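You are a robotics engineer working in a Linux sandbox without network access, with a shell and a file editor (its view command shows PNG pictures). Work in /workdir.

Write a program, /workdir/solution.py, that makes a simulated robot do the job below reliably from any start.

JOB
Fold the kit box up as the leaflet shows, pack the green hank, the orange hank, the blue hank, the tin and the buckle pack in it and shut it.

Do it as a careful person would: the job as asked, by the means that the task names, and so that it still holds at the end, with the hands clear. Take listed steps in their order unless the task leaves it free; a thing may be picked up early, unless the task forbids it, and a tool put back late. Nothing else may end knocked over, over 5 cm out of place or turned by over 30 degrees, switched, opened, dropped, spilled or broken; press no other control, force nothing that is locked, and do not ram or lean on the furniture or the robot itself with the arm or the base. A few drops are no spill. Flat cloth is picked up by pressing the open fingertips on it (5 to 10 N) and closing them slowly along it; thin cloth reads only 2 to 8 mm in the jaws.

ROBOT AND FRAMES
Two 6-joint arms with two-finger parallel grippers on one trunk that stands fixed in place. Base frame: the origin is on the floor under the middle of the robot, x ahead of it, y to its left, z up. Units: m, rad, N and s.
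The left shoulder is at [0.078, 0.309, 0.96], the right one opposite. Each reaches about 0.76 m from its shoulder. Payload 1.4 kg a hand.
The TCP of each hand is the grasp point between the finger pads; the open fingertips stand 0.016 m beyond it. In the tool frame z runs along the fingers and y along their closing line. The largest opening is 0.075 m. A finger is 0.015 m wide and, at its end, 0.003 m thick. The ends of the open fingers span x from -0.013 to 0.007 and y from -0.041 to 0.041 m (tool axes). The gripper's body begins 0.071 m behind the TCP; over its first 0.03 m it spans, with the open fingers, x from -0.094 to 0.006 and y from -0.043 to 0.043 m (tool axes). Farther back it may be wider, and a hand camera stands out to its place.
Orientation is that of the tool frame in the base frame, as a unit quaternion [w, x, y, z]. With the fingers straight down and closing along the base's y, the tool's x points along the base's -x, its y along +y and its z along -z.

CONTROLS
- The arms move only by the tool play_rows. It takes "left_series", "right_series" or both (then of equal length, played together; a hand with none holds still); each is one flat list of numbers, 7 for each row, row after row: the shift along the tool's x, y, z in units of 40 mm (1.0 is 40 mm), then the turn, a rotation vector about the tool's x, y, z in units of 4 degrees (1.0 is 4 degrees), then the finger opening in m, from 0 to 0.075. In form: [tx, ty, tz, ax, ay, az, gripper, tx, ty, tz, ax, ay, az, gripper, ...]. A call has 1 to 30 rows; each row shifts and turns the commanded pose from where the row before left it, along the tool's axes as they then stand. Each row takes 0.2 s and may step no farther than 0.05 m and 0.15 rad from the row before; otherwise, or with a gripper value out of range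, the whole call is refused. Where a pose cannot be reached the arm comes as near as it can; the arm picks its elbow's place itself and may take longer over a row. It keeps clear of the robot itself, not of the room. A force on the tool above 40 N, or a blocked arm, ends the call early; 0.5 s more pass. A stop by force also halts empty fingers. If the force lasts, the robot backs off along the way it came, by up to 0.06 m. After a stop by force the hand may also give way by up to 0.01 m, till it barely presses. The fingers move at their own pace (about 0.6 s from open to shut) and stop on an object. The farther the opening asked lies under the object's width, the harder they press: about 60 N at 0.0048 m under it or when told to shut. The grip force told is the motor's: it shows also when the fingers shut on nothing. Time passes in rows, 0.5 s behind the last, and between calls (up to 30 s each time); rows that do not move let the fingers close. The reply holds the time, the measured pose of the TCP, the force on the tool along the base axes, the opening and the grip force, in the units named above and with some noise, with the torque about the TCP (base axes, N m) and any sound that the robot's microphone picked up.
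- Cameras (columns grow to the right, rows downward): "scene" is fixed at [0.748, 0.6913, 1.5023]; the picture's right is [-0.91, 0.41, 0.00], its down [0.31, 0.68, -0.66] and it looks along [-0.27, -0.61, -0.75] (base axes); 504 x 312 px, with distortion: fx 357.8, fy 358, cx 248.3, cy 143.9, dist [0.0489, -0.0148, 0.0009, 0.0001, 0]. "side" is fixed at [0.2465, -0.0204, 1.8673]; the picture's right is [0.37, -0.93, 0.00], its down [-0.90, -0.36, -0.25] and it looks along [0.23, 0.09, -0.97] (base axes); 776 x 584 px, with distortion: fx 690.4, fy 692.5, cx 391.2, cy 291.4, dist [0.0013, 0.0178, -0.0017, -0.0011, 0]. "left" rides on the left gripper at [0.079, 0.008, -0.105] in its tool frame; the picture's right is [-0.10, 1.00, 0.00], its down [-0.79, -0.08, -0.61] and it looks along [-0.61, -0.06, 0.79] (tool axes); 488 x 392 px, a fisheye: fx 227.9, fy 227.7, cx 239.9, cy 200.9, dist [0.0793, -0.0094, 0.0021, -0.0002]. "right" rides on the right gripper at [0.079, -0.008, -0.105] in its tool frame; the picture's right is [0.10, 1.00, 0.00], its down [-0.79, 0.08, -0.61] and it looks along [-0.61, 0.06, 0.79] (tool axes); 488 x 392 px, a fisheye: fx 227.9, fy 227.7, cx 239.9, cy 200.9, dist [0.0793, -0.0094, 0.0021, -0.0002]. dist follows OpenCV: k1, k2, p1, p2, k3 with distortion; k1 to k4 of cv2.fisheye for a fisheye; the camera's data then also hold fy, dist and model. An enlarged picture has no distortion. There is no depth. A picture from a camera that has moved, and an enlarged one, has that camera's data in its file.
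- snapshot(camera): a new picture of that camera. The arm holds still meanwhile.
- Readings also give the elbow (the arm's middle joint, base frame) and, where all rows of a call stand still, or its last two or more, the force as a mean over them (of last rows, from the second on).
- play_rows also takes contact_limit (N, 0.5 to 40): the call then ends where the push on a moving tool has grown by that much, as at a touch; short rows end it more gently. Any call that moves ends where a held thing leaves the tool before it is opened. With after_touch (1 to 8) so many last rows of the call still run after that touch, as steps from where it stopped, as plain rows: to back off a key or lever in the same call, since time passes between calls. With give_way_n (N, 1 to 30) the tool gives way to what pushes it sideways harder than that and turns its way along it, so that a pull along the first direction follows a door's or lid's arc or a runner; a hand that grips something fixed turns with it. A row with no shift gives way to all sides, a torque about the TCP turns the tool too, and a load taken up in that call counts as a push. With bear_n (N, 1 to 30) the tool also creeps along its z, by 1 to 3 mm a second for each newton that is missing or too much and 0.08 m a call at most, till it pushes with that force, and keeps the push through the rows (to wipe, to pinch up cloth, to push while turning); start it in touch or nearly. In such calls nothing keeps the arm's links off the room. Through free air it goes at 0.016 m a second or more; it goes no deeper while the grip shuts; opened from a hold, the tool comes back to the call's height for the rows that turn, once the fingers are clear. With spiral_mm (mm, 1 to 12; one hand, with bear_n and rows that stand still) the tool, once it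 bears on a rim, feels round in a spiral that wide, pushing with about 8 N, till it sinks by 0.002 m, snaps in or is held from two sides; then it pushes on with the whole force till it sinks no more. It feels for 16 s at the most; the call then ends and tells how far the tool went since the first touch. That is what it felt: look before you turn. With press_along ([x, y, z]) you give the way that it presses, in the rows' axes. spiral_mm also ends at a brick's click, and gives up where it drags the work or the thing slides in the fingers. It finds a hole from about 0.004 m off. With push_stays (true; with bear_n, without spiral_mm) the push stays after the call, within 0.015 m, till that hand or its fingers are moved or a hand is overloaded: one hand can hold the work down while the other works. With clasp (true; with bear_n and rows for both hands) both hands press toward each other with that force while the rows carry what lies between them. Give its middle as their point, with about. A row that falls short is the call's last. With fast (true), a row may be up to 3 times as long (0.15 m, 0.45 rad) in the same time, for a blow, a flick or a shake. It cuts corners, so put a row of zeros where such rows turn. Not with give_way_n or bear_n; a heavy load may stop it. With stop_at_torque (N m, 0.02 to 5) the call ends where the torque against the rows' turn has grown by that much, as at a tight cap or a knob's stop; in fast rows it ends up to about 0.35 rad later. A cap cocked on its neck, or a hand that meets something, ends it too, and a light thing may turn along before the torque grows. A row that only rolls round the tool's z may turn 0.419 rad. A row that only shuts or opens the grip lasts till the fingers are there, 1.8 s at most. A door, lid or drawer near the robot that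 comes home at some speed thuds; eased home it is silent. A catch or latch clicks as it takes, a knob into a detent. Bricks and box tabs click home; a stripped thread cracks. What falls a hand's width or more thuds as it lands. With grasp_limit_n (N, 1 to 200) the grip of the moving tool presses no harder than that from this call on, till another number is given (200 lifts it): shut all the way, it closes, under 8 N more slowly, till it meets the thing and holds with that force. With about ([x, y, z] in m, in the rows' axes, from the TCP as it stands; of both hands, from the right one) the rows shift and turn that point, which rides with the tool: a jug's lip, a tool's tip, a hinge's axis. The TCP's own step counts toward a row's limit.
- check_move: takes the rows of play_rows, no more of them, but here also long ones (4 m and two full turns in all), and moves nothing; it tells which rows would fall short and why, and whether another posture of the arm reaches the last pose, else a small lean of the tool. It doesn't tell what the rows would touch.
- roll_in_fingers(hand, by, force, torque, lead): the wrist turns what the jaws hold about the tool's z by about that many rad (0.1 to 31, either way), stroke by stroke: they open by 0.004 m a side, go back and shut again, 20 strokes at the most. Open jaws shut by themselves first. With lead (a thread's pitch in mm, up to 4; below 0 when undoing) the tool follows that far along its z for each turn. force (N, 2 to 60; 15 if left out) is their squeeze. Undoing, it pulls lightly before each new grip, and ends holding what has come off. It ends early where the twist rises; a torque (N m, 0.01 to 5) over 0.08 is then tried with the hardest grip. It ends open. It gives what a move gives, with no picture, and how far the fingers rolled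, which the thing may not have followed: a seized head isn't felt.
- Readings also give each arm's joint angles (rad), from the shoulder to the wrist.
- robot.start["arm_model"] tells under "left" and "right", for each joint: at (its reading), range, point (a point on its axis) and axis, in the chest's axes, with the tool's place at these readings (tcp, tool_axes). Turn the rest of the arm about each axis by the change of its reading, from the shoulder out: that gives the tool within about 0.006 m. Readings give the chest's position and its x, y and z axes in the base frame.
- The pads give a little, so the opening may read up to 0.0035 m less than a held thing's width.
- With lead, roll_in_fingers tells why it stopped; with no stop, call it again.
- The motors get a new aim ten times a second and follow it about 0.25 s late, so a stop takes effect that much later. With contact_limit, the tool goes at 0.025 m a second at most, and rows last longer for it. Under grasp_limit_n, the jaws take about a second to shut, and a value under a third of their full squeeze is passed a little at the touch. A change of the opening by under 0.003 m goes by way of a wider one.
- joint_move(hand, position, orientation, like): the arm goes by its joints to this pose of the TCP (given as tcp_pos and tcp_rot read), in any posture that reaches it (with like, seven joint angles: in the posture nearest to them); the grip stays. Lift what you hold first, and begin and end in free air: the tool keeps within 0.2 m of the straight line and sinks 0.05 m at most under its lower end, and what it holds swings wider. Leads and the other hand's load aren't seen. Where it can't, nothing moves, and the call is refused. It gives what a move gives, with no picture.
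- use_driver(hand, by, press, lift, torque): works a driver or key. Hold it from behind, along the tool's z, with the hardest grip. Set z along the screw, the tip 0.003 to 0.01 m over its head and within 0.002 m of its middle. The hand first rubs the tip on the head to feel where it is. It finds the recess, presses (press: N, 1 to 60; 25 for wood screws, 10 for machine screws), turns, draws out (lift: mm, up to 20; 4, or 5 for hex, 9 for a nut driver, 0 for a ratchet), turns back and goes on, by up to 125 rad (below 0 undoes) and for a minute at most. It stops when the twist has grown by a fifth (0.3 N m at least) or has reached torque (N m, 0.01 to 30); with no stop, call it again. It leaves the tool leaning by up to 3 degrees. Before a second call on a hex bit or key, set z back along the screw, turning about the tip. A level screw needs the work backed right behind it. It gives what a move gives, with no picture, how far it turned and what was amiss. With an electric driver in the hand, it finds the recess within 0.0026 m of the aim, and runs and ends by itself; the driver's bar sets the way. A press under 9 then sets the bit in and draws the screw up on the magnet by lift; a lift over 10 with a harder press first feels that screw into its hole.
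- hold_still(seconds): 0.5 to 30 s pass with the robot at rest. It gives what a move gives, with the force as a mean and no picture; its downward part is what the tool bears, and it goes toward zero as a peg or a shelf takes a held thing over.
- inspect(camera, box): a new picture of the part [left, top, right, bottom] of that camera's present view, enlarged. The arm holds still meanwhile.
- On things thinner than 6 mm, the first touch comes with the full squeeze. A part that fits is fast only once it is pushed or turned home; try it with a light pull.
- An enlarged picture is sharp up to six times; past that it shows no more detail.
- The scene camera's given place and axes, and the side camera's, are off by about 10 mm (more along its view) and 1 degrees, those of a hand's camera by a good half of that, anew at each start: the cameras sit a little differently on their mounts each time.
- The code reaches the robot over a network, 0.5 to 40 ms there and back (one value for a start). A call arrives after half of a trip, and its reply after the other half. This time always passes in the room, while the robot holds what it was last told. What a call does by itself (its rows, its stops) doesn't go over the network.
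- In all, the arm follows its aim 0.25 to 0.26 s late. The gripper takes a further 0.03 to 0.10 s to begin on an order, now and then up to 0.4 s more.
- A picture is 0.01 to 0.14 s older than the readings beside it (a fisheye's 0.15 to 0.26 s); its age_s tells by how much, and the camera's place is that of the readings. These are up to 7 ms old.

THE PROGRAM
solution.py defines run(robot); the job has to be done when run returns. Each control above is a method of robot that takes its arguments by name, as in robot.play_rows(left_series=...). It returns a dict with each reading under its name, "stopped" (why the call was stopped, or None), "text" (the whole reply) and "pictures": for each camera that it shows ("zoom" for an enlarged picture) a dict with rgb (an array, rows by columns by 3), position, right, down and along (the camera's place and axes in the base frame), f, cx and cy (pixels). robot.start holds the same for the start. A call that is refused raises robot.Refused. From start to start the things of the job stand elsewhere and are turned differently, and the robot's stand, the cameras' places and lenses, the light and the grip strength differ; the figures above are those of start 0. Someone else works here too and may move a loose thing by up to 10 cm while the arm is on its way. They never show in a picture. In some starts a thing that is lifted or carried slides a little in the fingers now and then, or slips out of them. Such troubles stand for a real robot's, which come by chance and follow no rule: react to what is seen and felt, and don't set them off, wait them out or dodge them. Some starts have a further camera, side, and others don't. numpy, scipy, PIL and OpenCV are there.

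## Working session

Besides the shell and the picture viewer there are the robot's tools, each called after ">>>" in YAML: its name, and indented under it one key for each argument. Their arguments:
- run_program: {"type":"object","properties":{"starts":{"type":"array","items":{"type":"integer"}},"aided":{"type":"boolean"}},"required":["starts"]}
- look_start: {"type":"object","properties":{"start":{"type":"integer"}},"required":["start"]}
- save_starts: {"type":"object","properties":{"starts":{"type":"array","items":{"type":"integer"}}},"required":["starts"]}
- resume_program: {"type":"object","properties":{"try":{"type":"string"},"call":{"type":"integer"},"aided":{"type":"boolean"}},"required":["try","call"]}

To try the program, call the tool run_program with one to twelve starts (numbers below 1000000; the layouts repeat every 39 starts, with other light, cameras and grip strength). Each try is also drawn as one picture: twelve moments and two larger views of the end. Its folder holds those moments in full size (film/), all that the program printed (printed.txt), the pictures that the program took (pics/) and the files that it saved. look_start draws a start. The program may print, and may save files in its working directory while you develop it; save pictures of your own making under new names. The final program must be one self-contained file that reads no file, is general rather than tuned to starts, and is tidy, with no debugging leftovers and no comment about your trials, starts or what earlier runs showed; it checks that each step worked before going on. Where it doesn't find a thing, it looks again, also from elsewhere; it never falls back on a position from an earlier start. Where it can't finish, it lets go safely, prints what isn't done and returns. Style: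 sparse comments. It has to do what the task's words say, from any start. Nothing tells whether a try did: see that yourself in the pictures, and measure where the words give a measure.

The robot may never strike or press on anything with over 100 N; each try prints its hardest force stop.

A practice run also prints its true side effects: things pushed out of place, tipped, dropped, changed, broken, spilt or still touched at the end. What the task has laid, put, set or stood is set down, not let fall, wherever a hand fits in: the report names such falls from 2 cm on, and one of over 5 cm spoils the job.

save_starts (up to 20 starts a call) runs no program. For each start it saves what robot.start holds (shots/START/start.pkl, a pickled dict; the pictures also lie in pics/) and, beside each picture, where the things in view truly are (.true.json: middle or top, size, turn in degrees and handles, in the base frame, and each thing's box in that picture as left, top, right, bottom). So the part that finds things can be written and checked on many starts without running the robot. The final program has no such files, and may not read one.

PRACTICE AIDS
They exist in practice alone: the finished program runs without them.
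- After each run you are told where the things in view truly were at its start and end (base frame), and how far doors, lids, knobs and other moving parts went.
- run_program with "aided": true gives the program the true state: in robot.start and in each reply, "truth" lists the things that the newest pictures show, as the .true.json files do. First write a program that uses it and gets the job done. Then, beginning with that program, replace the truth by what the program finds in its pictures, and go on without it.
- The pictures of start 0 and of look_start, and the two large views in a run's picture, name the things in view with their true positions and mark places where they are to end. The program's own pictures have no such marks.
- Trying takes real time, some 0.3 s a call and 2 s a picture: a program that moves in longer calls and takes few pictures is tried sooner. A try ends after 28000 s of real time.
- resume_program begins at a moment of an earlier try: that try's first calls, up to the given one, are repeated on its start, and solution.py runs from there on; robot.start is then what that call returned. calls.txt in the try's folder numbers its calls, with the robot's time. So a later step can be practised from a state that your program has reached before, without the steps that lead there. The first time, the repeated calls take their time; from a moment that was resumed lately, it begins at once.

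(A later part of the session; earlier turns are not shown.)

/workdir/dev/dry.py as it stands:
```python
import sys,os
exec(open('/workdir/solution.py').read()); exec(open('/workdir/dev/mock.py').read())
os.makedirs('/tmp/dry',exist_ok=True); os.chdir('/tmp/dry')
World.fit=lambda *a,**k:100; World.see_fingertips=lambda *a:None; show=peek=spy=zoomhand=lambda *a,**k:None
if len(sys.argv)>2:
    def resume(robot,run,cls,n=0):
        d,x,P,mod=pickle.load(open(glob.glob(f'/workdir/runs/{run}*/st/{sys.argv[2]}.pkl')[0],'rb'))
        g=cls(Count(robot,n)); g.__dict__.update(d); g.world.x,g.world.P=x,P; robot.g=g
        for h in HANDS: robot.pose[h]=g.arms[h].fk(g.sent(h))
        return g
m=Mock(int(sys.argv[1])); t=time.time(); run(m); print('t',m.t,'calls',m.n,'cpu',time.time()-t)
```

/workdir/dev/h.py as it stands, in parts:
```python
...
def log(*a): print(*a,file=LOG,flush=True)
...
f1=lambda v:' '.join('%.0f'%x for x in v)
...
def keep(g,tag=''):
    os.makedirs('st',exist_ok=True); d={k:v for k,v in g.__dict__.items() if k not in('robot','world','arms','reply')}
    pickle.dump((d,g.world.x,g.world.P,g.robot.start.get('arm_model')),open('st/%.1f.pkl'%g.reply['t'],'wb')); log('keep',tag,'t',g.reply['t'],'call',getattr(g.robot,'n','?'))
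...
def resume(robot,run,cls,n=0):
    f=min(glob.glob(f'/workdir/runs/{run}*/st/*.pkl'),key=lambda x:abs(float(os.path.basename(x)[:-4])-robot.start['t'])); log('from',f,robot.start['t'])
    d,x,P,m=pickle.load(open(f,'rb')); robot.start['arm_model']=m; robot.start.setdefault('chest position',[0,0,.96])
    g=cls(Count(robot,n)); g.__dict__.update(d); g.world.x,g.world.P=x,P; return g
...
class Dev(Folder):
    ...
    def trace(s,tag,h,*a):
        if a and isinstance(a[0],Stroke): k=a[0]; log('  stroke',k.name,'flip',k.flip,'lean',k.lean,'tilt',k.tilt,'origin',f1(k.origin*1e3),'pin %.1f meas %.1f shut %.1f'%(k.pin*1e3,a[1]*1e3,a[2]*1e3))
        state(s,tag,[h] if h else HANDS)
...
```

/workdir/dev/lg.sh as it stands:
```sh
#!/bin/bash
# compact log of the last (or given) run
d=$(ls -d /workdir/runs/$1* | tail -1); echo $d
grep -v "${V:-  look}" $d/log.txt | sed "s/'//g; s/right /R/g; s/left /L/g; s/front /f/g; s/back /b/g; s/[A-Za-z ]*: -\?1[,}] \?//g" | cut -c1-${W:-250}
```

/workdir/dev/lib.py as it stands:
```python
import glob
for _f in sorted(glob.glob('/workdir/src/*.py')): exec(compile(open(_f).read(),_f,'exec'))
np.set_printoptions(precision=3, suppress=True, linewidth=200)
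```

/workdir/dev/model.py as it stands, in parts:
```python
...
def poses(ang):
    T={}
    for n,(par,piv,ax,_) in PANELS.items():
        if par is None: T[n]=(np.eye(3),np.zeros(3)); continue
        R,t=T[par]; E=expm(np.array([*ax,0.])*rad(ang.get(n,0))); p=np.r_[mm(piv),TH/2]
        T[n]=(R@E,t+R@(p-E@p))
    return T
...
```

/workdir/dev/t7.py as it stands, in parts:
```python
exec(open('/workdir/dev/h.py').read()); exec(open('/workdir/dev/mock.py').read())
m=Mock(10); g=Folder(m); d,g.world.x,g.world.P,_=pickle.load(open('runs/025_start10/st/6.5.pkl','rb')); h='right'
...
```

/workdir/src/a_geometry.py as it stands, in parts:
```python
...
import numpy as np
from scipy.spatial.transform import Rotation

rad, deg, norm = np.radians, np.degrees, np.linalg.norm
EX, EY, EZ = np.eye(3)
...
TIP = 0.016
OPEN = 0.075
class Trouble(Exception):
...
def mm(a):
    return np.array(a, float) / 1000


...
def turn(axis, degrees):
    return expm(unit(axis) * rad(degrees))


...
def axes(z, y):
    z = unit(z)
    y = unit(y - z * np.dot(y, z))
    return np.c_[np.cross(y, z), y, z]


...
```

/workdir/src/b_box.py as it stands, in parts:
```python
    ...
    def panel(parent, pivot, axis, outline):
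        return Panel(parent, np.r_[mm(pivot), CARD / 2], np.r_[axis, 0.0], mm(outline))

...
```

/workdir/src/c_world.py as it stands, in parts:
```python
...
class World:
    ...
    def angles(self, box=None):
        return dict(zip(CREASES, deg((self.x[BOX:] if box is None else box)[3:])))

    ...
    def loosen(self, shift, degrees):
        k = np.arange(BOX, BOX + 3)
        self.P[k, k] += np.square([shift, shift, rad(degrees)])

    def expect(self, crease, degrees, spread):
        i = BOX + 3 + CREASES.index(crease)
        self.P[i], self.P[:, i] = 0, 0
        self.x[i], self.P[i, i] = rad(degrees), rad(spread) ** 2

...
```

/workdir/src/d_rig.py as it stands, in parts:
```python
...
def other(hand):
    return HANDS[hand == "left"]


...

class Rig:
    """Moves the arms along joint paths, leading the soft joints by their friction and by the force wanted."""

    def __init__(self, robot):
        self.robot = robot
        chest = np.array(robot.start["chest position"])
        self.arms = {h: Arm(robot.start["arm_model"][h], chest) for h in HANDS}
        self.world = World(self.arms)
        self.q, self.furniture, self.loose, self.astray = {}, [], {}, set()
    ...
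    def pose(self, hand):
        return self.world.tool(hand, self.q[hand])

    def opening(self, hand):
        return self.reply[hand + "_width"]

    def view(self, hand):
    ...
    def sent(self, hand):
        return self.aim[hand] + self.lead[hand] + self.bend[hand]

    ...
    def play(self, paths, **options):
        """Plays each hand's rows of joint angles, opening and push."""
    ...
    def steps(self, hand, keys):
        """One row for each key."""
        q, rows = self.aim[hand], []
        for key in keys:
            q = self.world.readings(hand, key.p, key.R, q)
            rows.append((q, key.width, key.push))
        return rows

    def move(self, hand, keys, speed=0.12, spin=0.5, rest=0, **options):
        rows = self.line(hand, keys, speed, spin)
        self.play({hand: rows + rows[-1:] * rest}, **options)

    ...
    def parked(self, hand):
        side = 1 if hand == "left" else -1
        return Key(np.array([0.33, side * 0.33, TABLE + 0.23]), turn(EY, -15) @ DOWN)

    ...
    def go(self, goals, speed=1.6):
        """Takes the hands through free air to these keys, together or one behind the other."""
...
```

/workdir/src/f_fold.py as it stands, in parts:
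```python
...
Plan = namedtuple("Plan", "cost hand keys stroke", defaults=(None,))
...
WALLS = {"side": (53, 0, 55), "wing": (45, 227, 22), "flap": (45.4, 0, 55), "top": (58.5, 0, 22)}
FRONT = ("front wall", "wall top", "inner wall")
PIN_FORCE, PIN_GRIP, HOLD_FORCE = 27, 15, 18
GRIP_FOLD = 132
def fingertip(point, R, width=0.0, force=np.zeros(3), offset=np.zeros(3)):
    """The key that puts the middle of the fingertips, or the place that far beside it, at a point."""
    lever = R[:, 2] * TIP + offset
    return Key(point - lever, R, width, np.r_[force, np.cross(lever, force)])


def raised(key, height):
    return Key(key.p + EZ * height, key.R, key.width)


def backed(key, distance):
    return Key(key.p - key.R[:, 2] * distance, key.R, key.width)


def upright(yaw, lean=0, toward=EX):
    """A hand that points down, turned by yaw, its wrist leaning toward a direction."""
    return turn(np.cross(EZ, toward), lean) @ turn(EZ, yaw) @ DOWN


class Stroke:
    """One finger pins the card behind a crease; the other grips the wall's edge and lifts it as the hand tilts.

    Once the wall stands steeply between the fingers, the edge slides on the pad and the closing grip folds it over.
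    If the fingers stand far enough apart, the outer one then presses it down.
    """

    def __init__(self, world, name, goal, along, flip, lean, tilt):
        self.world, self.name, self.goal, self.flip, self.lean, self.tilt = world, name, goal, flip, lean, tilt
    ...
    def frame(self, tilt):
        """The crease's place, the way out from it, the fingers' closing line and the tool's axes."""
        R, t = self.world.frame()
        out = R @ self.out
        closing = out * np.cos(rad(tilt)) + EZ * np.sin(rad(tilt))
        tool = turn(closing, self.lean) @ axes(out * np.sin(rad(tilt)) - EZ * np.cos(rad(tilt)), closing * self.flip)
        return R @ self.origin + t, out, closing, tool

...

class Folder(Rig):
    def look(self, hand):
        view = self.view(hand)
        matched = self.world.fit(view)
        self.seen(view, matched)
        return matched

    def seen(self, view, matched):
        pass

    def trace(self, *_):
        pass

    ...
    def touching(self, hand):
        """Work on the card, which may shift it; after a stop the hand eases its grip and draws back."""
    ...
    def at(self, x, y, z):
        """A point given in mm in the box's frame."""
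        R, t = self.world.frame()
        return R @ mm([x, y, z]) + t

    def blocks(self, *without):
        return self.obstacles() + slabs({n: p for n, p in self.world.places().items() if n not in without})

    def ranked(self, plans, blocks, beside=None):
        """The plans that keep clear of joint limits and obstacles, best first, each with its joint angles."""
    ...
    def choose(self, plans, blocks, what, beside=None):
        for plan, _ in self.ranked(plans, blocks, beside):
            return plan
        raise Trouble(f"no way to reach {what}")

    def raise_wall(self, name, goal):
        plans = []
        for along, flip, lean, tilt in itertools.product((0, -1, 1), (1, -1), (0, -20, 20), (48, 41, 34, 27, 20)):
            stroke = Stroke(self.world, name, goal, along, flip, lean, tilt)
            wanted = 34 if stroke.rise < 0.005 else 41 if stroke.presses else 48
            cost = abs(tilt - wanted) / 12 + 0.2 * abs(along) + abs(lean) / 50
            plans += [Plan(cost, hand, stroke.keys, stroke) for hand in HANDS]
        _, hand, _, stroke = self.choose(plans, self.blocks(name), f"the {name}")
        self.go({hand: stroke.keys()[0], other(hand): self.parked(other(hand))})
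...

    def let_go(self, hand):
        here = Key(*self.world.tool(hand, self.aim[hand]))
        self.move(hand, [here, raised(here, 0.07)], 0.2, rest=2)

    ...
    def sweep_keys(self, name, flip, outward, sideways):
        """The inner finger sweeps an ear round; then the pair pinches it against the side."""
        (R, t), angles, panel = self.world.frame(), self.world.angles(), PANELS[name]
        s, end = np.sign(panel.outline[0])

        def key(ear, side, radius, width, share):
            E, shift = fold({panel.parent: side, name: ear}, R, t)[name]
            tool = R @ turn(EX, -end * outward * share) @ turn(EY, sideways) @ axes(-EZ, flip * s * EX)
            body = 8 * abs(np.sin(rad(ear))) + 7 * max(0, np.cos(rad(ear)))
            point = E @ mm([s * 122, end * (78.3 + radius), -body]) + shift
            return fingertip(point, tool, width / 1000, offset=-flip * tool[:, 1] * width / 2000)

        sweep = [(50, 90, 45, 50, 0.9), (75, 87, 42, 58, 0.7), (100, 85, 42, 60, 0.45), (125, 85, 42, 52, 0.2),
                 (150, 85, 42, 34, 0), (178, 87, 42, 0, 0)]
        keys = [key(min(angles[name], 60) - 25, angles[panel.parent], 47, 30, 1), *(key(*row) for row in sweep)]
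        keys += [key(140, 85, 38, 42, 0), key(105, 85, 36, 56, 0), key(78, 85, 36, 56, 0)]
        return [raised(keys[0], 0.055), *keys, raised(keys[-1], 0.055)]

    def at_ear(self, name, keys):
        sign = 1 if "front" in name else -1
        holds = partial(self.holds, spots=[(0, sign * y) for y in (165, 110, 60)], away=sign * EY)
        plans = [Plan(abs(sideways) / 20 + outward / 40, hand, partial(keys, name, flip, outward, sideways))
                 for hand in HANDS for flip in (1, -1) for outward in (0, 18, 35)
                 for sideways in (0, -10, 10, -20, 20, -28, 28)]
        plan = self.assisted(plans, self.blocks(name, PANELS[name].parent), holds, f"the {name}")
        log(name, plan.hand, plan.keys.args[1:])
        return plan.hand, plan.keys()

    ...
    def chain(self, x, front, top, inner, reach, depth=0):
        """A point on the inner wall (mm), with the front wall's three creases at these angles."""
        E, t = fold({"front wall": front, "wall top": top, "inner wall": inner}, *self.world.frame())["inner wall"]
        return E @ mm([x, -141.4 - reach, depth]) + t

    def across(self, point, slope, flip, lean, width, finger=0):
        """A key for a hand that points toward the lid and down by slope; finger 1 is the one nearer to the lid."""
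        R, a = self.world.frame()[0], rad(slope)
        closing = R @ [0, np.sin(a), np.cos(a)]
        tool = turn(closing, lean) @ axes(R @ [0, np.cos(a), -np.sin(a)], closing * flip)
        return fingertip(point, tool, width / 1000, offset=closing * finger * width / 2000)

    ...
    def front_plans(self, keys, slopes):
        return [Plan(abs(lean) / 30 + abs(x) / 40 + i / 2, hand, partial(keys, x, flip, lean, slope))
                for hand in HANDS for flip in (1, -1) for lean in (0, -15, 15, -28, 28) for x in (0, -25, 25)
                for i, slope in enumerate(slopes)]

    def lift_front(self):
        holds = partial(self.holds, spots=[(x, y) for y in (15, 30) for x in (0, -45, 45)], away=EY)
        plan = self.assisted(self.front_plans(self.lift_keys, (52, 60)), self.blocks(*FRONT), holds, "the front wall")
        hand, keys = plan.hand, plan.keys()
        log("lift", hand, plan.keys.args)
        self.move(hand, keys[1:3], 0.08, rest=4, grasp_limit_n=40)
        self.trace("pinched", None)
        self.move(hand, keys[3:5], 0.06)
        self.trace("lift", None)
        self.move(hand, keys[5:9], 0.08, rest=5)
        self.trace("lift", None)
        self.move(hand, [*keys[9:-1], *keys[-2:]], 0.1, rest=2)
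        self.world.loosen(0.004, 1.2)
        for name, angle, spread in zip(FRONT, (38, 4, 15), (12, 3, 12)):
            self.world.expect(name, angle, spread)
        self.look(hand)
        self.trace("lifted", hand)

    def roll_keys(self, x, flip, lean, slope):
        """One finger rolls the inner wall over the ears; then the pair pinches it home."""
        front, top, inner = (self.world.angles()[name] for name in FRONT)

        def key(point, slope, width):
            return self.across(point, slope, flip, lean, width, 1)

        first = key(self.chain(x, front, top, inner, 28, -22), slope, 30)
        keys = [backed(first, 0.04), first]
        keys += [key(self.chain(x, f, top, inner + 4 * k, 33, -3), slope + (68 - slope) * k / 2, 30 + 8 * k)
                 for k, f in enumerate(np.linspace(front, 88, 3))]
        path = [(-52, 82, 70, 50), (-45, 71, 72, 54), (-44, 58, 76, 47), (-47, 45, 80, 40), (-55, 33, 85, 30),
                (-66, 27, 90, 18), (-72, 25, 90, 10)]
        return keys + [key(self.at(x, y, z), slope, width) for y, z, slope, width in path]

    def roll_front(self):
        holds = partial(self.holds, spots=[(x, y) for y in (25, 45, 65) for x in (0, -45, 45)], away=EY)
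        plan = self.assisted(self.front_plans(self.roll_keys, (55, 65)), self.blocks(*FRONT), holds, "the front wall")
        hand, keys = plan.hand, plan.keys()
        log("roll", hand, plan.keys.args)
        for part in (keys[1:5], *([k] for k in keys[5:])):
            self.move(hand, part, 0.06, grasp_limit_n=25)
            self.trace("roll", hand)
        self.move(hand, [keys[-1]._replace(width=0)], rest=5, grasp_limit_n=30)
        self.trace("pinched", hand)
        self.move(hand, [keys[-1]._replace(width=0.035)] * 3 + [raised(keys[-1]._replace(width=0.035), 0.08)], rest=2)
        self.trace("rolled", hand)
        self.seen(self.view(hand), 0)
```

```bash
cd /workdir; V=zzz W=260 dev/lg.sh
```

```text
/workdir/runs/039_start10
from /workdir/runs/036_start10/st/166.0.pkl 166.0
  look 1 R1.05 {Lside: 82, Rside: 86} [391.332 -60.161   5.021]
  stroke Lside flip 1 lean -20 tilt 41 origin -102 0 0 pin 40.0 meas 40.0 shut 30.2
170 gripped R tip -111 -6 0 | miss 12 6 4 | F -1 -2 26 | w 74.5 g 0 {Lside: 81, Rside: 86} [(0.404, -0.066, 4.0, 0)]
177 done R tip -90 -7 7 | miss 43 7 1 | F -3 0 15 | w 53.6 g 0 {Lside: 81, Rside: 86, Rfear: -6} [(0.404, -0.066, 4.0, 0)]
  look 2 R1.05 {Lside: 82, Rside: 86} [398.005 -60.917   5.185]
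179 after R tip -87 1 79 | miss 2 1 2 | F -3 -1 0 | w 75.0 g 0 {Lside: 81, Rside: 85, Rfear: -6} [(0.41, -0.065, 5.0, 0)]
  look 3 L0.85 {Lside: 82, Rside: 86} [397.939 -60.827   5.24 ]
  look 4 R0.76 {Lside: 82, Rside: 86} [398.286 -60.739   5.335]
Rfear R(-1, 0, -10)
189 twist R tip 81 -82 32 | miss 2 -2 2 | F 4 1 -1 | w 40.8 g 0 {Rfear: 74, Rside: 79, Rbear: -6} [(0.41, -0.065, 5.0, 0)]
191 twisted R tip 86 -99 69 | miss 1 2 3 | F -1 -1 -2 | w 54.2 g 0 {Rfear: 36, Rside: 78, Rbear: -6} [(0.41, -0.065, 5.0, 0)]
  look 5 R0.90 {Lside: 82, Rside: 79, Rfear: 39} [397.52  -58.095   5.408]
Rfear R(1, 0, 0)
199 ear R tip 99 -36 21 | miss 0 -0 2 | F 9 0 2 | w 9.3 g 20 {Rfear: 172, Rside: 90, Rbear: -6} [(0.41, -0.065, 5.0, 0)]
201 ear done R tip 97 -98 77 | miss 1 1 3 | F 1 0 -2 | w 55.7 g 0 {Rfear: 88, Rside: 86, Rbear: -6} [(0.41, -0.065, 5.0, 0)]
  look 6 R0.75 {Lside: 82, Rside: 82, Rfear: 86} [397.344 -57.283   5.463]
Lfear R(-1, 0, 0)
207 twist R tip -84 -89 34 | miss -2 2 1 | F -4 -4 2 | w 39.3 g 0 {Lfear: 79, Lside: 82, Rbear: -6} [(0.41, -0.065, 5.0, 0)]
210 twisted R tip -98 -98 73 | miss -1 2 1 | F -0 0 -4 | w 54.6 g 0 {Lfear: 39, Lside: 78, Rbear: -6} [(0.41, -0.065, 5.0, 0)]
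  look 7 R0.76 {Lside: 82, Lfear: 32, Rside: 85, Rfear: 87} [397.283 -57.676   5.725]
Lfear R(1, 0, -20)
218 ear R tip -103 -43 25 | miss 4 7 -2 | F -1 -1 1 | w 17.1 g 0 {Lfear: 171, Lside: 85, Rbear: -6} [(0.403, -0.047, 2.0, 0)]
220 ear done R tip -98 -96 71 | miss 1 -1 -1 | F -0 1 -2 | w 55.9 g 0 {Lfear: 85, Rbear: -6, Lside: 81} [(0.403, -0.047, 2.0, 0)]
  look 8 R0.95 {Lside: 82, Lfear: 82, Rside: 85, Rfear: 87} [390.765 -41.292   2.592]
  look 9 L0.82 {Lside: 82, Lfear: 86, Rside: 85, Rfear: 90} [391.149 -43.32    2.317]
Rbear L(1, 18, 0)
232 twist L tip 84 77 37 | miss -3 4 -1 | F 2 -2 -1 | w 38.7 g 1 {Rbear: 85, Rside: 74, Lfear: 85, Rfear: 88} [(0.403, -0.047, 2.0, 0)]
234 twisted L tip 89 108 68 | miss 3 -2 4 | F 1 -2 -2 | w 51.4 g 0 {Rbear: 41, Lfear: 85, Rfear: 88, Rside: 74} [(0.403, -0.047, 2.0, 0)]
  look 10 R0.99 {Lside: 82, Lfear: 86, Rside: 76, Rfear: 90, Rbear: 40} [391.06  -41.913   2.189]
  look 11 L0.95 {Lside: 82, Lfear: 87, Rside: 76, Rfear: 88, Rbear: 41} [391.317 -41.419   2.559]
Rbear L(1, 0, -10)
246 ear L tip 100 40 20 | miss -0 -3 2 | F -0 -0 -1 | w 16.6 g 1 {Rbear: 168, Rside: 92, Lfear: 85, Rfear: 88} [(0.403, -0.047, 2.0, 0)]
248 ear done L tip 97 98 79 | miss 1 -2 6 | F 1 -0 -2 | w 55.9 g 0 {Rbear: 86, Lfear: 85, Rside: 73, Rfear: 87} [(0.403, -0.047, 2.0, 0)]
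  look 12 L0.99 {Lside: 82, Lfear: 86, Rside: 73, Rfear: 87, Rbear: 86} [389.004 -43.405   2.855]
Lbear L(1, 0, 0)
256 twist L tip -86 89 35 | miss -1 -1 0 | F -2 4 2 | w 42.1 g 0 {Lbear: 78, Lside: 83, Lfear: 85, Rfear: 87} [(0.403, -0.047, 2.0, 0)]
258 twisted L tip -99 99 72 | miss -0 -2 2 | F -0 -0 -3 | w 54.3 g 0 {Lbear: 38, Lside: 78, Lfear: 85, Rfear: 87} [(0.403, -0.047, 2.0, 0)]
  look 13 L0.91 {Lside: 79, Lfear: 86, Lbear: 31, Rside: 73, Rfear: 87, Rbear: 88} [387.669 -42.811   2.682]
Lbear L(-1, 0, 0)
266 ear L tip -100 39 23 | miss 1 -3 -1 | F -2 6 3 | w 10.4 g 20 {Lbear: 172, Lside: 86, Lfear: 85, Rfear: 87} [(0.403, -0.047, 2.0, 0)]
268 ear done L tip -95 98 79 | miss -3 -2 1 | F -0 -0 -3 | w 55.4 g 0 {Lbear: 90, Lfear: 85, Lside: 74, Rfear: 87} [(0.403, -0.047, 2.0, 0)]
keep ears t 270.2 call 128
  look 14 R1.04 {Lside: 75, Lfear: 86, Lbear: 86, Rside: 73, Rfear: 87, Rbear: 86} [389.192 -39.428   2.91 ]
  stroke wall top flip -1 lean 20 tilt 34 origin 0 -134 0 pin 9.0 meas 9.0 shut 7.3
276 gripped R tip -9 -163 -1 | miss 9 4 3 | F -1 -1 24 | w 65.6 g 8 {Lfear: 85, Rfear: 87, Lside: 74, Rside: 73, Lbear: 90} [(0.403, -0.05, 2.0, 0)]
281 done R tip -2 -173 17 | miss 2 12 -4 | F 3 0 1 | w 74.6 g 0 {inner wall: 9, wall top: 4, Lfear: 85, Rfear: 87, Lside: 74, Rside: 73, Lbear: 90} [(0.403, -0.049, 2.0, 0)]
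  look 15 R0.98 {wall top: 5, inner wall: 8, Lside: 75, Lfear: 86, Lbear: 86, Rside: 73, Rfear: 87, Rbear: 86} [390.996 -41.481   2.492]
283 after R tip -1 -163 85 | miss 1 3 -3 | F -1 0 -2 | w 75.2 g 0 {inner wall: 9, wall top: 4, Lfear: 85, Rfear: 87, Lside: 74, Rside: 73, Lbear: 90} [(0.403, -0.047, 2.0, 0)]
  look 16 R0.96 {wall top: 4, inner wall: 8, Lside: 75, Lfear: 86, Lbear: 86, Rside: 73, Rfear: 87, Rbear: 86} [390.305 -41.109   2.355]
  stroke wall top flip -1 lean 0 tilt 48 origin -22 -134 0 pin 9.0 meas 9.0 shut 7.2
288 gripped R tip -26 -158 -0 | miss 4 -1 3 | F 1 -1 22 | w 65.5 g 14 {inner wall: 9, wall top: 4, Lfear: 85, Rfear: 87, Lside: 74, Rside: 73, Lbear: 90} [(0.403, -0.047, 2.0, 0)]
293 done R tip -21 -160 16 | miss -1 -1 -1 | F 5 3 -2 | w 75.0 g 0 {inner wall: 20, wall top: 2, fwall: -2, Lfear: 84, Rfear: 88, Lside: 74, Rside: 86, Lbear: 89} [(0.427, -0.032, -6.0, 0)]
  look 17 R0.79 {wall top: 2, inner wall: 18, Lside: 75, Lfear: 86, Lbear: 86, Rside: 73, Rfear: 87, Rbear: 86} [413.493 -25.442  -5.166]
295 after R tip -25 -182 81 | miss 3 1 1 | F 0 1 -2 | w 75.0 g 0 {inner wall: 20, wall top: 3,Lfear: 84, Rfear: 88, Lside: 74, Rside: 86} [(0.427, -0.032, -6.0, 0)]
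keep top t 294.6 call 140
  look 18 L0.81 {wall top: 3, inner wall: 19, Lside: 75, Lfear: 86, Lbear: 83, Rside: 73, Rfear: 87, Rbear: 86} [413.132 -25.944  -4.798]
  look 19 R0.81 {wall top: 3, inner wall: 19, Lside: 75, Lfear: 86, Lbear: 84, Rside: 74, Rfear: 87, Rbear: 86} [414.391 -22.77   -5.079]
lift R(0, 1, 0, 52)
305 pinched L tip -53 14 -2 | miss 7 -2 5 | F 3 -2 19 | w 0.0 g 19 R tip -5 -158 24 | miss 5 -2 3 | F 1 -2 0 | w 2.6 g 53 {inner wall: 39, wall top: 11, Lbear: 89, Lside: 74,Lfear: 84, Rfear: 88, Rbear: 85} [(0.427, -0.032, -6.0, 0)]
306 lift L tip -53 14 -2 | miss 7 -2 5 | F 3 -2 19 | w 0.0 g 19 R tip -5 -141 55 | miss 5 2 7 | F -3 -2 -4 | w 2.6 g 53 {inner wall: 39, wall top: 12, Lbear: 89, Lside: 74, fwall: 27, Lfear: 84, Rfear: 88, Rbear: 85} [(0.427, -0.032, -6.0, 0)]
309 lift L tip -53 14 -2 | miss 7 -2 5 | F 3 -1 20 | w 0.0 g 19 R tip -6 -93 84 | miss 6 14 7 | F -6 -6 -2 | w 2.6 g 53 {inner wall: 18, wall top: 5, Lbear: 89, Lside: 74, fwall: 75, Lfear: 85, Rfear: 88, Rbear: 85} [(0.427, -0.032, -6.0, 0)]
  look 20 R0.84 {fwall: 34, wall top: 4, inner wall: 28, Lside: 75, Lfear: 86, Lbear: 84, Rside: 74, Rfear: 87, Rbear: 86} [414.483 -22.421  -5.105]
312 lifted R tip -2 -152 117 | miss 2 1 2 | F -1 2 -3 | w 50.2 g 0 {Lbear: 89, Lside: 74, inner wall: 24, wall top: 5, Lfear: 85, fwall: 36, Rbear: 85, Rfear: 88} [(0.427, -0.032, -6.0, 0)]
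keep lifted t 312.5 call 149
  look 21 R0.57 {fwall: 35, wall top: 4, inner wall: 26, Lside: 75, Lfear: 86, Lbear: 84, Rside: 74, Rfear: 87, Rbear: 86} [414.246 -22.223  -5.176]
roll R(25, 1, 15, 55)
318 roll R tip 24 -97 81 | miss 1 8 1 | F -1 -3 1 | w 45.7 g 0 {inner wall: 32, wall top: 9, Lbear: 89, Lside: 74, fwall: 82, Rfear: 89, Lfear: 87, Rbear: 85} [(0.427, -0.032, -6.0, 0)]
320 roll R tip 24 -83 76 | miss 1 8 -3 | F -7 -4 1 | w 49.8 g 0 {inner wall: 37, wall top: 11, Lbear: 89, Lside: 74, fwall: 90, Rfear: 90, Lfear: 93, Rside: 86} [(0.427, -0.032, -6.0, 0)]
320 roll R tip 24 -78 70 | miss 1 7 -7 | F -8 -5 2 | w 53.5 g 0 {wall top: 15, inner wall: 48, fwall: 90, Lbear: 89, Lside: 75, Rfear: 90, Lfear: 95, Rside: 86} [(0.427, -0.032, -6.0, 0)]
322 roll R tip 25 -73 66 | miss 0 6 -14 | F 3 -2 5 | w 46.4 g 0 {wall top: 17, inner wall: 55, fwall: 91, Lbear: 89, Lside: 76, Rfear: 99, Lfear: 97, Rside: 86} [(0.427, -0.032, -6.0, 0)]
322 roll R tip 24 -71 65 | miss 1 4 -23 | F 3 -0 9 | w 44.1 g 0 {wall top: 17, inner wall: 59, fwall: 91, Lbear: 89, Lside: 76, Rfear: 105, Lfear: 97, Rside: 86} [(0.427, -0.032, -6.0, 0)]
323 roll R tip 24 -66 62 | miss 1 -4 -31 | F -8 -6 8 | w 32.0 g 0 {inner wall: 66, wall top: 16, fwall: 91, Lbear: 89, Lside: 77, Rfear: 101, Lfear: 98, Rside: 86} [(0.427, -0.032, -6.0, 0)]
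324 roll R tip 24 -66 62 | miss 1 -10 -35 | F -4 -2 12 | w 18.2 g 3 {inner wall: 69, wall top: 16, fwall: 90, Lbear: 89, Lside: 78, Rfear: 94, Lfear: 97, Rside: 85} [(0.427, -0.032, -6.0, 0)]
325 roll R tip 25 -69 62 | miss 0 -8 -37 | F 7 4 14 | w 10.0 g 3 {inner wall: 69, wall top: 17, fwall: 90, Lbear: 89, Lside: 78, Rfear: 91, Lfear: 97, Rside: 85} [(0.427, -0.032, -6.0, 0)]
327 pinched R tip 24 -70 61 | miss 1 -7 -36 | F 5 3 13 | w 0.1 g 27 {inner wall: 70, wall top: 17, fwall: 90, Lbear: 89, Lside: 78, Rfear: 90, Lfear: 96, Rside: 85} [(0.427, -0.032, -6.0, 0)]
the Rhand cannot reach its aim
```

```bash
cd /workdir; python3 - <<'EOF'
s=open('src/f_fold.py').read()
a=s.index('class Stroke:'); b=s.index('class Folder(')
s=s[:a]+'''def crease_frame(world, name, along):
    """A place on a flat panel's crease, the way out from it, and the height of the wall beyond."""
    (R, t), panel = world.frame(), PANELS[name]
    height, middle, half = mm(WALLS[name.split()[-1]])
    origin = panel.pivot * [1, 1, 0] + abs(panel.axis) * (middle + along * half)
    return R @ origin + t, R @ np.cross(EZ, panel.axis), height


class Stroke:
    """One finger pins the card behind a crease; the other grips the wall's edge and lifts it as the hand tilts.

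    Once the wall stands steeply between the fingers, the edge slides on the pad and the closing grip folds it over.
    """

    def __init__(self, world, name, along, flip, lean, tilt):
        self.world, self.name, self.along, self.flip, self.lean, self.tilt = world, name, along, flip, lean, tilt
        self.height, angles = crease_frame(world, name, along)[2], world.angles()
        start = angles[name] + (angles["inner wall"] if name == "wall top" else 0)
        self.first = np.interp(start, (6, 16), (-2.5, 2))
        self.reach = self.height * np.cos(rad(start)) + CARD / 2 * np.sin(rad(start))
        self.rise = self.height * np.sin(rad(start)) - CARD / 2
        self.pin = np.clip(OPEN - self.reach - 0.007, 0.009, 0.04)
        self.shut = max(0.004, self.pin * np.sin(rad(GRIP_FOLD)) / np.sin(rad(GRIP_FOLD - tilt)))

    def stuck_angle(self, tilt):
        shift = self.pin * (np.sin(rad(tilt)) - np.sin(rad(self.first))) - self.reach * np.sin(rad(self.first))
        return tilt + deg(np.arcsin(min(1, (self.rise + CARD / 2 + shift) / self.height)))

    def slides(self, tilt):
        return self.stuck_angle(tilt) - tilt > 45

    def span(self, tilt):
        stuck = self.pin * np.cos(rad(tilt)) + self.height * np.cos(rad(self.stuck_angle(tilt) - tilt))
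        return self.shut if self.slides(tilt) and tilt > 0.6 * self.tilt else stuck

    def key(self, tilt, span, width=None, up=0.0, back=0.0, force=PIN_FORCE):
        crease, out, _ = crease_frame(self.world, self.name, self.along)
        closing = out * np.cos(rad(tilt)) + EZ * np.sin(rad(tilt))
        tool = turn(closing, self.lean) @ axes(out * np.sin(rad(tilt)) - EZ * np.cos(rad(tilt)), closing * self.flip)
        point = crease - out * self.pin + EZ * (CARD + up) - tool[:, 2] * back
        return fingertip(point, tool, span if width is None else width, -EZ * force, -closing * span / 2)

    def keys(self):
        return [self.key(self.first, OPEN, up=self.rise + 0.025, force=0), self.key(self.first, OPEN),
                *(self.key(t, self.span(t)) for t in (self.tilt / 2, self.tilt)),
                self.key(self.tilt * 0.6, OPEN, back=0.05, force=0)]


'''+s[b:]
a=s.index('    def raise_wall('); b=s.index('    def let_go(')
s=s[:a]+'''    def lift_edge(self, name):
        plans = []
        for along, flip, lean, tilt in itertools.product((0, -1, 1), (1, -1), (0, -20, 20), (48, 41, 34, 27, 20)):
            stroke = Stroke(self.world, name, along, flip, lean, tilt)
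            wanted = 34 if stroke.rise < 0.005 or stroke.pin > 0.032 else 48
            cost = abs(tilt - wanted) / 12 + 0.2 * abs(along) + abs(lean) / 50
            plans += [Plan(cost, hand, stroke.keys, stroke) for hand in HANDS]
        _, hand, _, stroke = self.choose(plans, self.blocks(name), f"the {name}")
        self.go({hand: stroke.keys()[0], other(hand): self.parked(other(hand))})
        self.look(hand)
        first, slides = stroke.first, stroke.slides(stroke.tilt)
        angle = 0.54 * (120 if slides else stroke.stuck_angle(stroke.tilt)) - 4
        back = stroke.tilt if slides else next(t for t in np.arange(first, 50) if stroke.stuck_angle(t) > angle)
        tilts = [*np.linspace(first, stroke.tilt, 8), *[stroke.tilt] * 8, *np.linspace(stroke.tilt, back, 5)[1:]]
        with self.touching(hand):
            landed = stroke.key(first, OPEN, force=0)
            self.move(hand, [stroke.key(first, OPEN, up=0.006, force=0), landed, landed,
                             stroke.key(first, OPEN, force=22), stroke.key(first, stroke.span(first), 0.02, force=22)],
                      rest=3, grasp_limit_n=11)
            self.trace("gripped", hand, stroke)
            keys = [stroke.key(t, stroke.span(t), stroke.shut) for t in tilts]
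            keys += [stroke.key(back, OPEN, force=force) for force in (20, 18, 10, 0)]
            self.play({hand: self.steps(hand, keys)}, grasp_limit_n=PIN_GRIP, fast=True)
            self.move(hand, [stroke.key(back, OPEN, back=0.035, force=0), stroke.key(15, OPEN, up=0.07, force=0)],
                      0.2, 0.7, rest=2)
        if name == "wall top":
            self.world.expect(name, 0.2 * angle, 3)
            self.world.expect("inner wall", 0.8 * angle, 10)
        else:
            self.world.expect(name, angle, 12)
        self.look(hand)
        self.trace("after", hand)

    def holds(self, spots):
        """Plans to press the card down at one of these spots (mm)."""
        def keys(spot, R):
            return [fingertip(self.at(*spot, 3), R, force=-EZ * HOLD_FORCE)]

        return [Plan(0.15 * i + lean / 60, hand, partial(keys, spot, R))
                for i, spot in enumerate(spots) for lean, R in STANCES for hand in HANDS]

    def pair(self, plans, blocks, spots, what):
        """The best plan for which the other hand can hold the card down, and that hold."""
        holds = [(hold, self.arms[hold.hand].spheres(Q, 0.0))
                 for hold, Q in self.ranked(self.holds(spots), self.blocks())]
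        best = np.inf, None, None
        for plan, Q in itertools.islice(self.ranked(plans, blocks), 40):
            if plan.cost > best[0]:
                break
            spheres = self.arms[plan.hand].spheres(Q, 0.05)
            for hold, theirs in holds:
                if hold.hand != plan.hand and plan.cost + hold.cost < best[0]:
                    gap = sphere_gap(spheres, theirs)
                    cost = plan.cost + hold.cost + max(0, 2 - gap / 0.015)
                    if gap > 0.008 and cost < best[0]:
                        best = cost, plan, hold
        if best[1] is None:
            raise Trouble(f"no way to reach {what} with both hands")
        return best[1:]

    def assisted(self, plans, blocks, spots, what):
        """Takes a hand to the start of the best plan, with the other one pressing the card down."""
        for holder in (h for h in HANDS if self.push[h].any()):
            tip = self.tip(holder)
            if min(norm(self.at(*spot, 3) - tip) for spot in spots) < 0.025:
                beside = np.array([[self.aim[holder]], [self.sent(holder)]])
                for plan, _ in self.ranked([p for p in plans if p.hand != holder and p.cost < 1], blocks, beside):
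                    self.go({plan.hand: plan.keys()[0]})
                    self.look(plan.hand)
                    return plan
            self.let_go(holder)
        plan, hold = self.pair(plans, blocks, spots, what)
        self.go({hold.hand: raised(hold.keys()[0], 0.07), plan.hand: plan.keys()[0]})
        self.look(hold.hand)
        pressed = hold.keys()[0]
        self.move(hold.hand, [raised(pressed, 0.006), raised(pressed, 0), pressed], 0.15)
        self.world.loosen(0.002, 0.5)
        self.look(plan.hand)
        return plan

    def overfold_keys(self, name, goal, along, R):
        """The shut fingers push a half raised wall over, and follow it as it springs back."""
        crease, out, height = crease_frame(self.world, name, along)
        start = self.world.angles()[name]

        def key(angle, gap=0.0, radial=0.0, tangential=0.0):
            a = rad(angle)
            up, on = out * np.cos(a) + EZ * np.sin(a), EZ * np.cos(a) - out * np.sin(a)
            lap = min(0.018, height * np.sin(rad(min(start, 90))) - 0.003)
            beside = height * up + R[:, 2] * lap + out * (0.008 + gap)
            over = (height - lap + 0.002) * up - on * (0.004 + gap)
            share = np.clip((angle - 80) / 40, 0, 1)
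            point = crease + EZ * CARD / 2 + beside * (1 - share) + over * share
            return fingertip(point, R, 0.0, on * tangential - up * radial)

        first = key(start, 0.012)
        keys = [key(a, 0, np.interp(a, (40, 90), (5, 0)), np.interp(a, (start, start + 15, 120, 160), (0, 4, 5, 9)))
                for a in np.linspace(start, goal, 8)]
        last = key(75, 0.006)
        return [raised(first, 0.04), first, *keys, key(135), key(105), last, raised(last, 0.04)]

    def overfold(self, name, goal):
        parent = PANELS[name].parent
        s = np.sign(PANELS[name].pivot[0])
        spots = [(-20 * s, 60), (-20 * s, -60), (-55 * s, 0), (0, 115)] if parent == "base" else \\
            [(-20 * s, 160), (-55 * s, 200), (-20 * s, 250), (40, 160), (-40, 160)]
        plans = [Plan(lean / 25 + 0.2 * abs(along), hand, partial(self.overfold_keys, name, goal, along, R))
                 for hand in HANDS for lean, R in STANCES for along in (0, -1, 1)]
        moving = [n for n in PANELS if name in (n, PANELS[n].parent)]
        plan = self.assisted(plans, self.blocks(*moving), spots, f"the {name}")
        hand, keys = plan.hand, plan.keys()
        log("overfold", name, hand, plan.cost, plan.keys.args[2])
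        with self.touching(hand):
            self.move(hand, keys[1:5], 0.08)
            self.trace("rising", None)
            self.move(hand, keys[5:-4], 0.08, rest=12)
            self.trace("over", None)
            self.move(hand, keys[-4:], 0.1, rest=2)
        self.world.expect(name, 0.54 * goal - 3, 15)
        self.look(hand)
        self.trace("after", hand)

'''+s[b:]
s=s.replace('''def crease_frame(''','''STANCES = [(lean, upright(yaw, lean, turn(EZ, way) @ EX)) for yaw in range(0, 360, 30)
           for lean, way in [(0, 0), *itertools.product((15, 30), range(0, 360, 90))]]


def crease_frame(''')
s=s.replace('''        holds = partial(self.holds, spots=[(0, sign * y) for y in (165, 110, 60)], away=sign * EY)
''','''        spots = [(0, y) for y in ((165, 110, 60) if sign > 0 else (-110, -60))]
''').replace("PANELS[name].parent), holds, f","PANELS[name].parent), spots, f")
s=s.replace('''holds = partial(self.holds, spots=[(x, y) for y in (15, 30) for x in (0, -45, 45)], away=EY)''','''spots = [(x, y) for y in (15, 30) for x in (0, -45, 45)]''')
s=s.replace('''holds = partial(self.holds, spots=[(x, y) for y in (25, 45, 65) for x in (0, -45, 45)], away=EY)''','''spots = [(x, y) for y in (25, 45, 65) for x in (0, -45, 45)]''').replace('self.blocks(*FRONT), holds,','self.blocks(*FRONT), spots,')
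s=s.replace("keys += [key(140, 85, 38, 42, 0), key(105, 85, 36, 56, 0), key(78, 85, 36, 56, 0)]","keys += [key(140, 89, 38, 29, 0), key(105, 89, 36, 40, 0), key(78, 88, 36, 44, 0)]")
a=s.index('    def roll_keys(')
s=s[:a]+'''    def roll_keys(self, x, flip, lean, slope):
        """One finger rolls the inner wall over the ears; then the pair pinches it home."""
        front, top, inner = (self.world.angles()[name] for name in FRONT)

        def key(point, slope, width, force=(0, 0)):
            return self.across(point, slope, flip, lean, width, 1, force)

        first = key(self.chain(x, front, top, inner, 30, -22), slope, 30)
        keys = [backed(first, 0.04), first]
        keys += [key(self.chain(x, f, top, inner + 4 * k, 35, -3), slope + (68 - slope) * k / 2, 30 + 12 * k, (2 * k, 0))
                 for k, f in enumerate(np.linspace(front, 88, 3))]
        path = [(-50, 82, 72, 62, (4, -6)), (-41, 62, 78, 72, (0, -12)), (-44, 44, 84, 72, (-4, -14)),
                (-52, 32, 90, 66, (-8, -10))]
        return keys + [key(self.at(x, y, z), *rest) for y, z, *rest in path]

    def roll_front(self):
        spots = [(x, y) for y in (25, 45, 65) for x in (0, -45, 45)]
        plan = self.assisted(self.front_plans(self.roll_keys, (55, 65)), self.blocks(*FRONT), spots, "the front wall")
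        hand, keys = plan.hand, plan.keys()
        log("roll", hand, plan.keys.args)
        x, flip, lean, _ = plan.keys.args
        for part in (keys[1:5], *([k] for k in keys[5:])):
            self.move(hand, part, 0.06, grasp_limit_n=25)
            self.trace("roll", hand)
        for width in (45, 30, 0):
            self.move(hand, [self.across(self.at(x, -66 + width / 3, 28), 90, flip, lean, width, 1, (0, -8))], rest=3,
                      grasp_limit_n=25 if width else 45)
            self.trace("pinch", hand)
        pinch = self.across(self.at(x, -78, 28), 90, flip, lean, 0, 0, (0, -18))
        self.move(hand, [pinch], rest=3)
        self.trace("pressed", hand)
        self.move(hand, [raised(pinch, 0)._replace(width=0.035)] * 3 + [raised(pinch._replace(width=0.035), 0.05)], rest=2)
        self.trace("rolled", hand)
        self.seen(self.view(hand), 0)
'''
s=s.replace("def across(self, point, slope, flip, lean, width, finger=0):","def across(self, point, slope, flip, lean, width, finger=0, force=(0, 0)):").replace("return fingertip(point, tool, width / 1000, offset=closing * finger * width / 2000)","return fingertip(point, tool, width / 1000, R @ [0, *force], closing * finger * width / 2000)")
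open('src/f_fold.py','w').write(s)
s=open('src/d_rig.py').read()
s=s.replace('''    def opening(self''','''    def tip(self, hand):
        p, R = self.pose(hand)
        return p + R[:, 2] * TIP

    def opening(self''')
s=s.replace('''class Rig:''','''def sphere_gap(ours, theirs):
    """The least gap between two sets of spheres, at any of their poses."""
    (a, r), (b, s) = ours, theirs
    return (cdist(a.reshape(-1, 3), b.reshape(-1, 3)) - np.tile(r, len(a))[:, None] - np.tile(s, len(b))).min()


class Rig:''')
open('src/d_rig.py','w').write(s)
s=open('src/a_geometry.py').read()
s=s.replace("from scipy.spatial.transform","from scipy.spatial.distance import cdist\nfrom scipy.spatial.transform")
open('src/a_geometry.py','w').write(s)
s=open('dev/h.py').read()
s=s.replace(",'origin',f1(k.origin*1e3),'pin %.1f meas %.1f shut %.1f'%(k.pin*1e3,a[1]*1e3,a[2]*1e3))",",'along',k.along,'pin %.1f shut %.1f'%(k.pin*1e3,k.shut*1e3))")
open('dev/h.py','w').write(s)
EOF
cat > solution.py <<'EOF'
exec(open('/workdir/dev/h.py').read())
def run(robot):
    g=resume(robot,'039',Dev,149)
    try:
      g.roll_front(); keep(g,'rolled')
    except Trouble as e: log(e)
EOF
python3 dev/dry.py 10 312.5 | cut -c1-150
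```

```text
  look 0 right 100.00 {'front wall': 34, 'wall top': 4, 'inner wall': 28, 'left side': 75, 'left front ear': 86, 'left back ear': 84, 'right side': 74
roll right (0, 1, 15, 55)
5 roll R tip -0 -90 82 | miss 0 0 0 | F 0 0 0 | w 54.0 g 0
6 roll R tip -0 -79 72 | miss 0 0 -0 | F 0 0 0 | w 62.0 g 0
7 roll R tip -0 -76 55 | miss 0 0 0 | F 0 0 0 | w 72.0 g 0
8 roll R tip 0 -80 40 | miss -0 -0 0 | F 0 0 0 | w 72.0 g 0
8 roll R tip 0 -85 32 | miss -0 0 0 | F 0 0 0 | w 66.0 g 0
10 pinch R tip -0 -74 28 | miss -0 -0 -0 | F 0 0 0 | w 45.0 g 0
11 pinch R tip -0 -71 28 | miss 0 0 -0 | F 0 0 0 | w 30.0 g 0
12 pinch R tip -0 -66 28 | miss 0 0 -0 | F 0 0 0 | w 0.0 g 0
14 pressed R tip -0 -78 28 | miss -0 -0 -0 | F 0 0 0 | w 0.0 g 0
16 rolled R tip -0 -78 78 | miss -0 0 -0 | F 0 0 0 | w 35.0 g 0
  look 0 right 0.00 {'front wall': 34, 'wall top': 4, 'inner wall': 28, 'left side': 75, 'left front ear': 86, 'left back ear': 84, 'right side': 74, 
keep rolled t 16.300000000000004 call 162
t 16.300000000000004 calls 11 cpu 0.1487102508544922
```

```bash
cd /workdir; sed -i 's/self.across(self.at(x, -66 + width \/ 3, 28), 90, flip, lean, width, 1, (0, -8))/self.across(self.at(x, -77, 28), 90, flip, lean, width, 0, (0, -8))/' src/f_fold.py; python3 dev/dry.py 10 312.5 | tail -1
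```

```text
t 16.300000000000004 calls 11 cpu 0.14954733848571777
```

>>> resume_program:
  try: "039_start10"
  call: 149
  aided: true

```text
start 10: the program ran to its end; ended at 331 s after 13 calls; force stops 0; side effects: kit is still touched; kit inner is still touched; picture: runs/040_start10/film.png
truly, at the start (base frame, m): kit box middle [0.41, -0.068, 0.741], turned 4.0 degrees; green hank middle [0.61, -0.254, 0.75], turned 169.0 degrees; kit box inside top [0.41, -0.066, 0.743], turned 4.0 degrees; orange hank middle [0.394, -0.451, 0.75], turned 175.0 degrees; blue hank middle [0.473, 0.386, 0.75], turned 14.0 degrees; tin middle [0.353, -0.39, 0.749], turned 160.0 degrees; buckle pack middle [0.289, 0.377, 0.749], turned -29.0 degrees; cord end fuser plug middle [0.28, 0.553, 0.83], turned 180.0 degrees; kit box left front ear middle [0.29, -0.185, 0.741], turned to -0.0 degrees (shut 90.0, open 0.0); kit box inner wall middle [0.422, -0.235, 0.741], turned to -0.0 degrees (shut 90.0, open 0.0); kit box wall top middle [0.42, -0.206, 0.741], turned to -0.0 degrees (shut 90.0, open 0.0); top right parts cabinet drawer middle [0.495, 0.665, 0.904], slid to 0.0 (shut 0.0, open 0.125); kit box front wall middle [0.418, -0.176, 0.741], turned to -0.0 degrees (shut 90.0, open 0.0); middle right parts cabinet drawer middle [0.495, 0.665, 0.84], slid to 0.0 (shut 0.0, open 0.125); kit box left side middle [0.282, -0.078, 0.741], turned to 0.0 degrees (shut 90.0, open 0.0); cord end fuser cord middle [0.279, 0.641, 0.76]
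truly, at the end (base frame, m): kit box middle [0.427, -0.032, 0.741], turned -6.0 degrees; green hank middle [0.61, -0.254, 0.75], turned 169.0 degrees; kit box inside top [0.427, -0.03, 0.743], turned -6.0 degrees; orange hank middle [0.394, -0.451, 0.75], turned 175.0 degrees; blue hank middle [0.473, 0.386, 0.75], turned 14.0 degrees; tin middle [0.353, -0.39, 0.749], turned 160.0 degrees; buckle pack middle [0.289, 0.377, 0.749], turned -29.0 degrees; kit box inner wall middle [0.419, -0.111, 0.804], turned to 77.3 degrees (shut 90.0, open 0.0); kit box wall top middle [0.416, -0.136, 0.793], turned to 20.9 degrees (shut 90.0, open 0.0); kit box left back ear middle [0.359, 0.055, 0.772], turned to 88.7 degrees (shut 90.0, open 0.0); kit box left side middle [0.322, -0.021, 0.768], turned to 81.6 degrees (shut 90.0, open 0.0); kit box front wall middle [0.417, -0.124, 0.766], turned to 64.4 degrees (shut 90.0, open 0.0); kit box right front ear middle [0.492, -0.118, 0.77], turned to 87.7 degrees (shut 90.0, open 0.0); kit box left front ear middle [0.342, -0.104, 0.772], turned to 85.2 degrees (shut 90.0, open 0.0); kit box back wall middle [0.438, 0.076, 0.742], turned to 0.1 degrees (shut 90.0, open 0.0); kit box right back ear middle [0.509, 0.041, 0.77], turned to 85.1 degrees (shut 90.0, open 0.0)
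truly, parts that move: kit box left front ear turns from 90 (shut) to 0 (open) degrees: -0 at the start, -0 to 171.1 on the way, 85.2 at the end; kit box inner wall turns from 90 (shut) to 0 (open) degrees: -0 at the start, -0.1 to 124.2 on the way, 77.3 at the end; kit box wall top turns from 90 (shut) to 0 (open) degrees: -0 at the start, -0.4 to 41.9 on the way, 20.9 at the end; top right parts cabinet drawer slides from 0 (shut) to 125 (open) mm: 0 at the start, 0 to 0 on the way, 0 at the end; kit box front wall turns from 90 (shut) to 0 (open) degrees: -0 at the start, -1.8 to 90.7 on the way, 64.4 at the end; middle right parts cabinet drawer slides from 0 (shut) to 125 (open) mm: 0 at the start, 0 to 0 on the way, 0 at the end; kit box left side turns from 90 (shut) to 0 (open) degrees: 0 at the start, 0 to 86.8 on the way, 81.6 at the end; kit box left back ear turns from 90 (shut) to 0 (open) degrees: 0.5 at the start, 0.5 to 172 on the way, 88.7 at the end
```

```bash
cd /workdir; V=zzz W=260 dev/lg.sh
```

```text
/workdir/runs/040_start10
from /workdir/runs/039_start10/st/312.5.pkl 312.6
  look 1 R0.62 {fwall: 35, wall top: 4, inner wall: 26, Lside: 75, Lfear: 86, Lbear: 84, Rside: 74, Rfear: 87, Rbear: 86} [414.101 -21.749  -5.108]
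roll R(0, 1, 15, 55)
318 roll R tip -1 -82 85 | miss 1 -10 -2 | F -10 -6 1 | w 53.6 g 0 {inner wall: 32, wall top: 9, Lbear: 89, Lside: 74, fwall: 90, Rfear: 90, Lfear: 91, Rbear: 85} [(0.427, -0.032, -6.0, 0)]
319 roll R tip 0 -70 67 | miss -0 -9 5 | F 2 -1 4 | w 61.9 g 0 {inner wall: 54, wall top: 16, fwall: 90, Lbear: 89, Lside: 76, Rfear: 90, Lfear: 96, Rbear: 85} [(0.427, -0.032, -6.0, 0)]
320 roll R tip 0 -75 58 | miss -0 -2 -3 | F -5 -2 12 | w 72.3 g 2 {wall top: 10, inner wall: 72, fwall: 91, Lbear: 89, Lside: 76, Rfear: 95, Lfear: 95, Rbear: 85} [(0.427, -0.032, -6.0, 0)]
320 roll R tip 1 -77 53 | miss -1 -3 -13 | F -4 1 18 | w 72.6 g 2 {wall top: 8, inner wall: 82, fwall: 90, Lbear: 89, Lside: 78, Rfear: 90, Lfear: 94, Rside: 86} [(0.427, -0.032, -6.0, 0)]
322 roll R tip 0 -79 53 | miss -0 -6 -21 | F 1 4 16 | w 66.8 g 3 {wall top: 9, inner wall: 90, fwall: 87, Lbear: 89, Lside: 79, Rfear: 89, Lfear: 89, Rside: 86} [(0.427, -0.032, -6.0, 0)]
323 pinch R tip 0 -65 35 | miss -0 -12 -7 | F -6 -3 9 | w 45.6 g 1 {inner wall: 106, wall top: 16, fwall: 90, Lbear: 89, Lside: 82, Rfear: 90, Lfear: 91, Rside: 86} [(0.427, -0.032, -6.0, 0)]
325 pinch R tip 0 -69 33 | miss -0 -8 -5 | F -2 -3 10 | w 31.9 g 19 {inner wall: 114, wall top: 19, fwall: 90, Lbear: 89, Lside: 84, Rfear: 90, Lfear: 90, Rside: 86} [(0.427, -0.032, -6.0, 0)]
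327 pinch R tip 0 -74 33 | miss -0 -3 -5 | F -4 -5 11 | w 22.6 g 35 {wall top: 29, inner wall: 118, fwall: 90, Lside: 85, Lbear: 89, Rfear: 90, Lfear: 90, Rside: 86} [(0.427, -0.032, -6.0, 0)]
328 pressed R tip 0 -78 30 | miss -0 -0 -2 | F 3 0 18 | w 13.0 g 32 {wall top: 42, inner wall: 124, fwall: 90, Lside: 87, Lbear: 89, Rfear: 90, Lfear: 90, Rside: 87} [(0.427, -0.032, -6.0, 0)]
331 rolled R tip -2 -79 75 | miss 2 1 3 | F 0 0 -2 | w 34.5 g 0 {inner wall: 77, wall top: 21, Lbear: 89, Lside: 82, fwall: 64, Rfear: 88, Lfear: 85, Rbear: 85} [(0.427, -0.032, -6.0, 0)]
  look 2 R0.00 {fwall: 35, wall top: 4, inner wall: 26, Lside: 75, Lfear: 86, Lbear: 84, Rside: 74, Rfear: 87, Rbear: 86} [414.101 -21.749  -5.108]
keep rolled t 330.7 call 162
```

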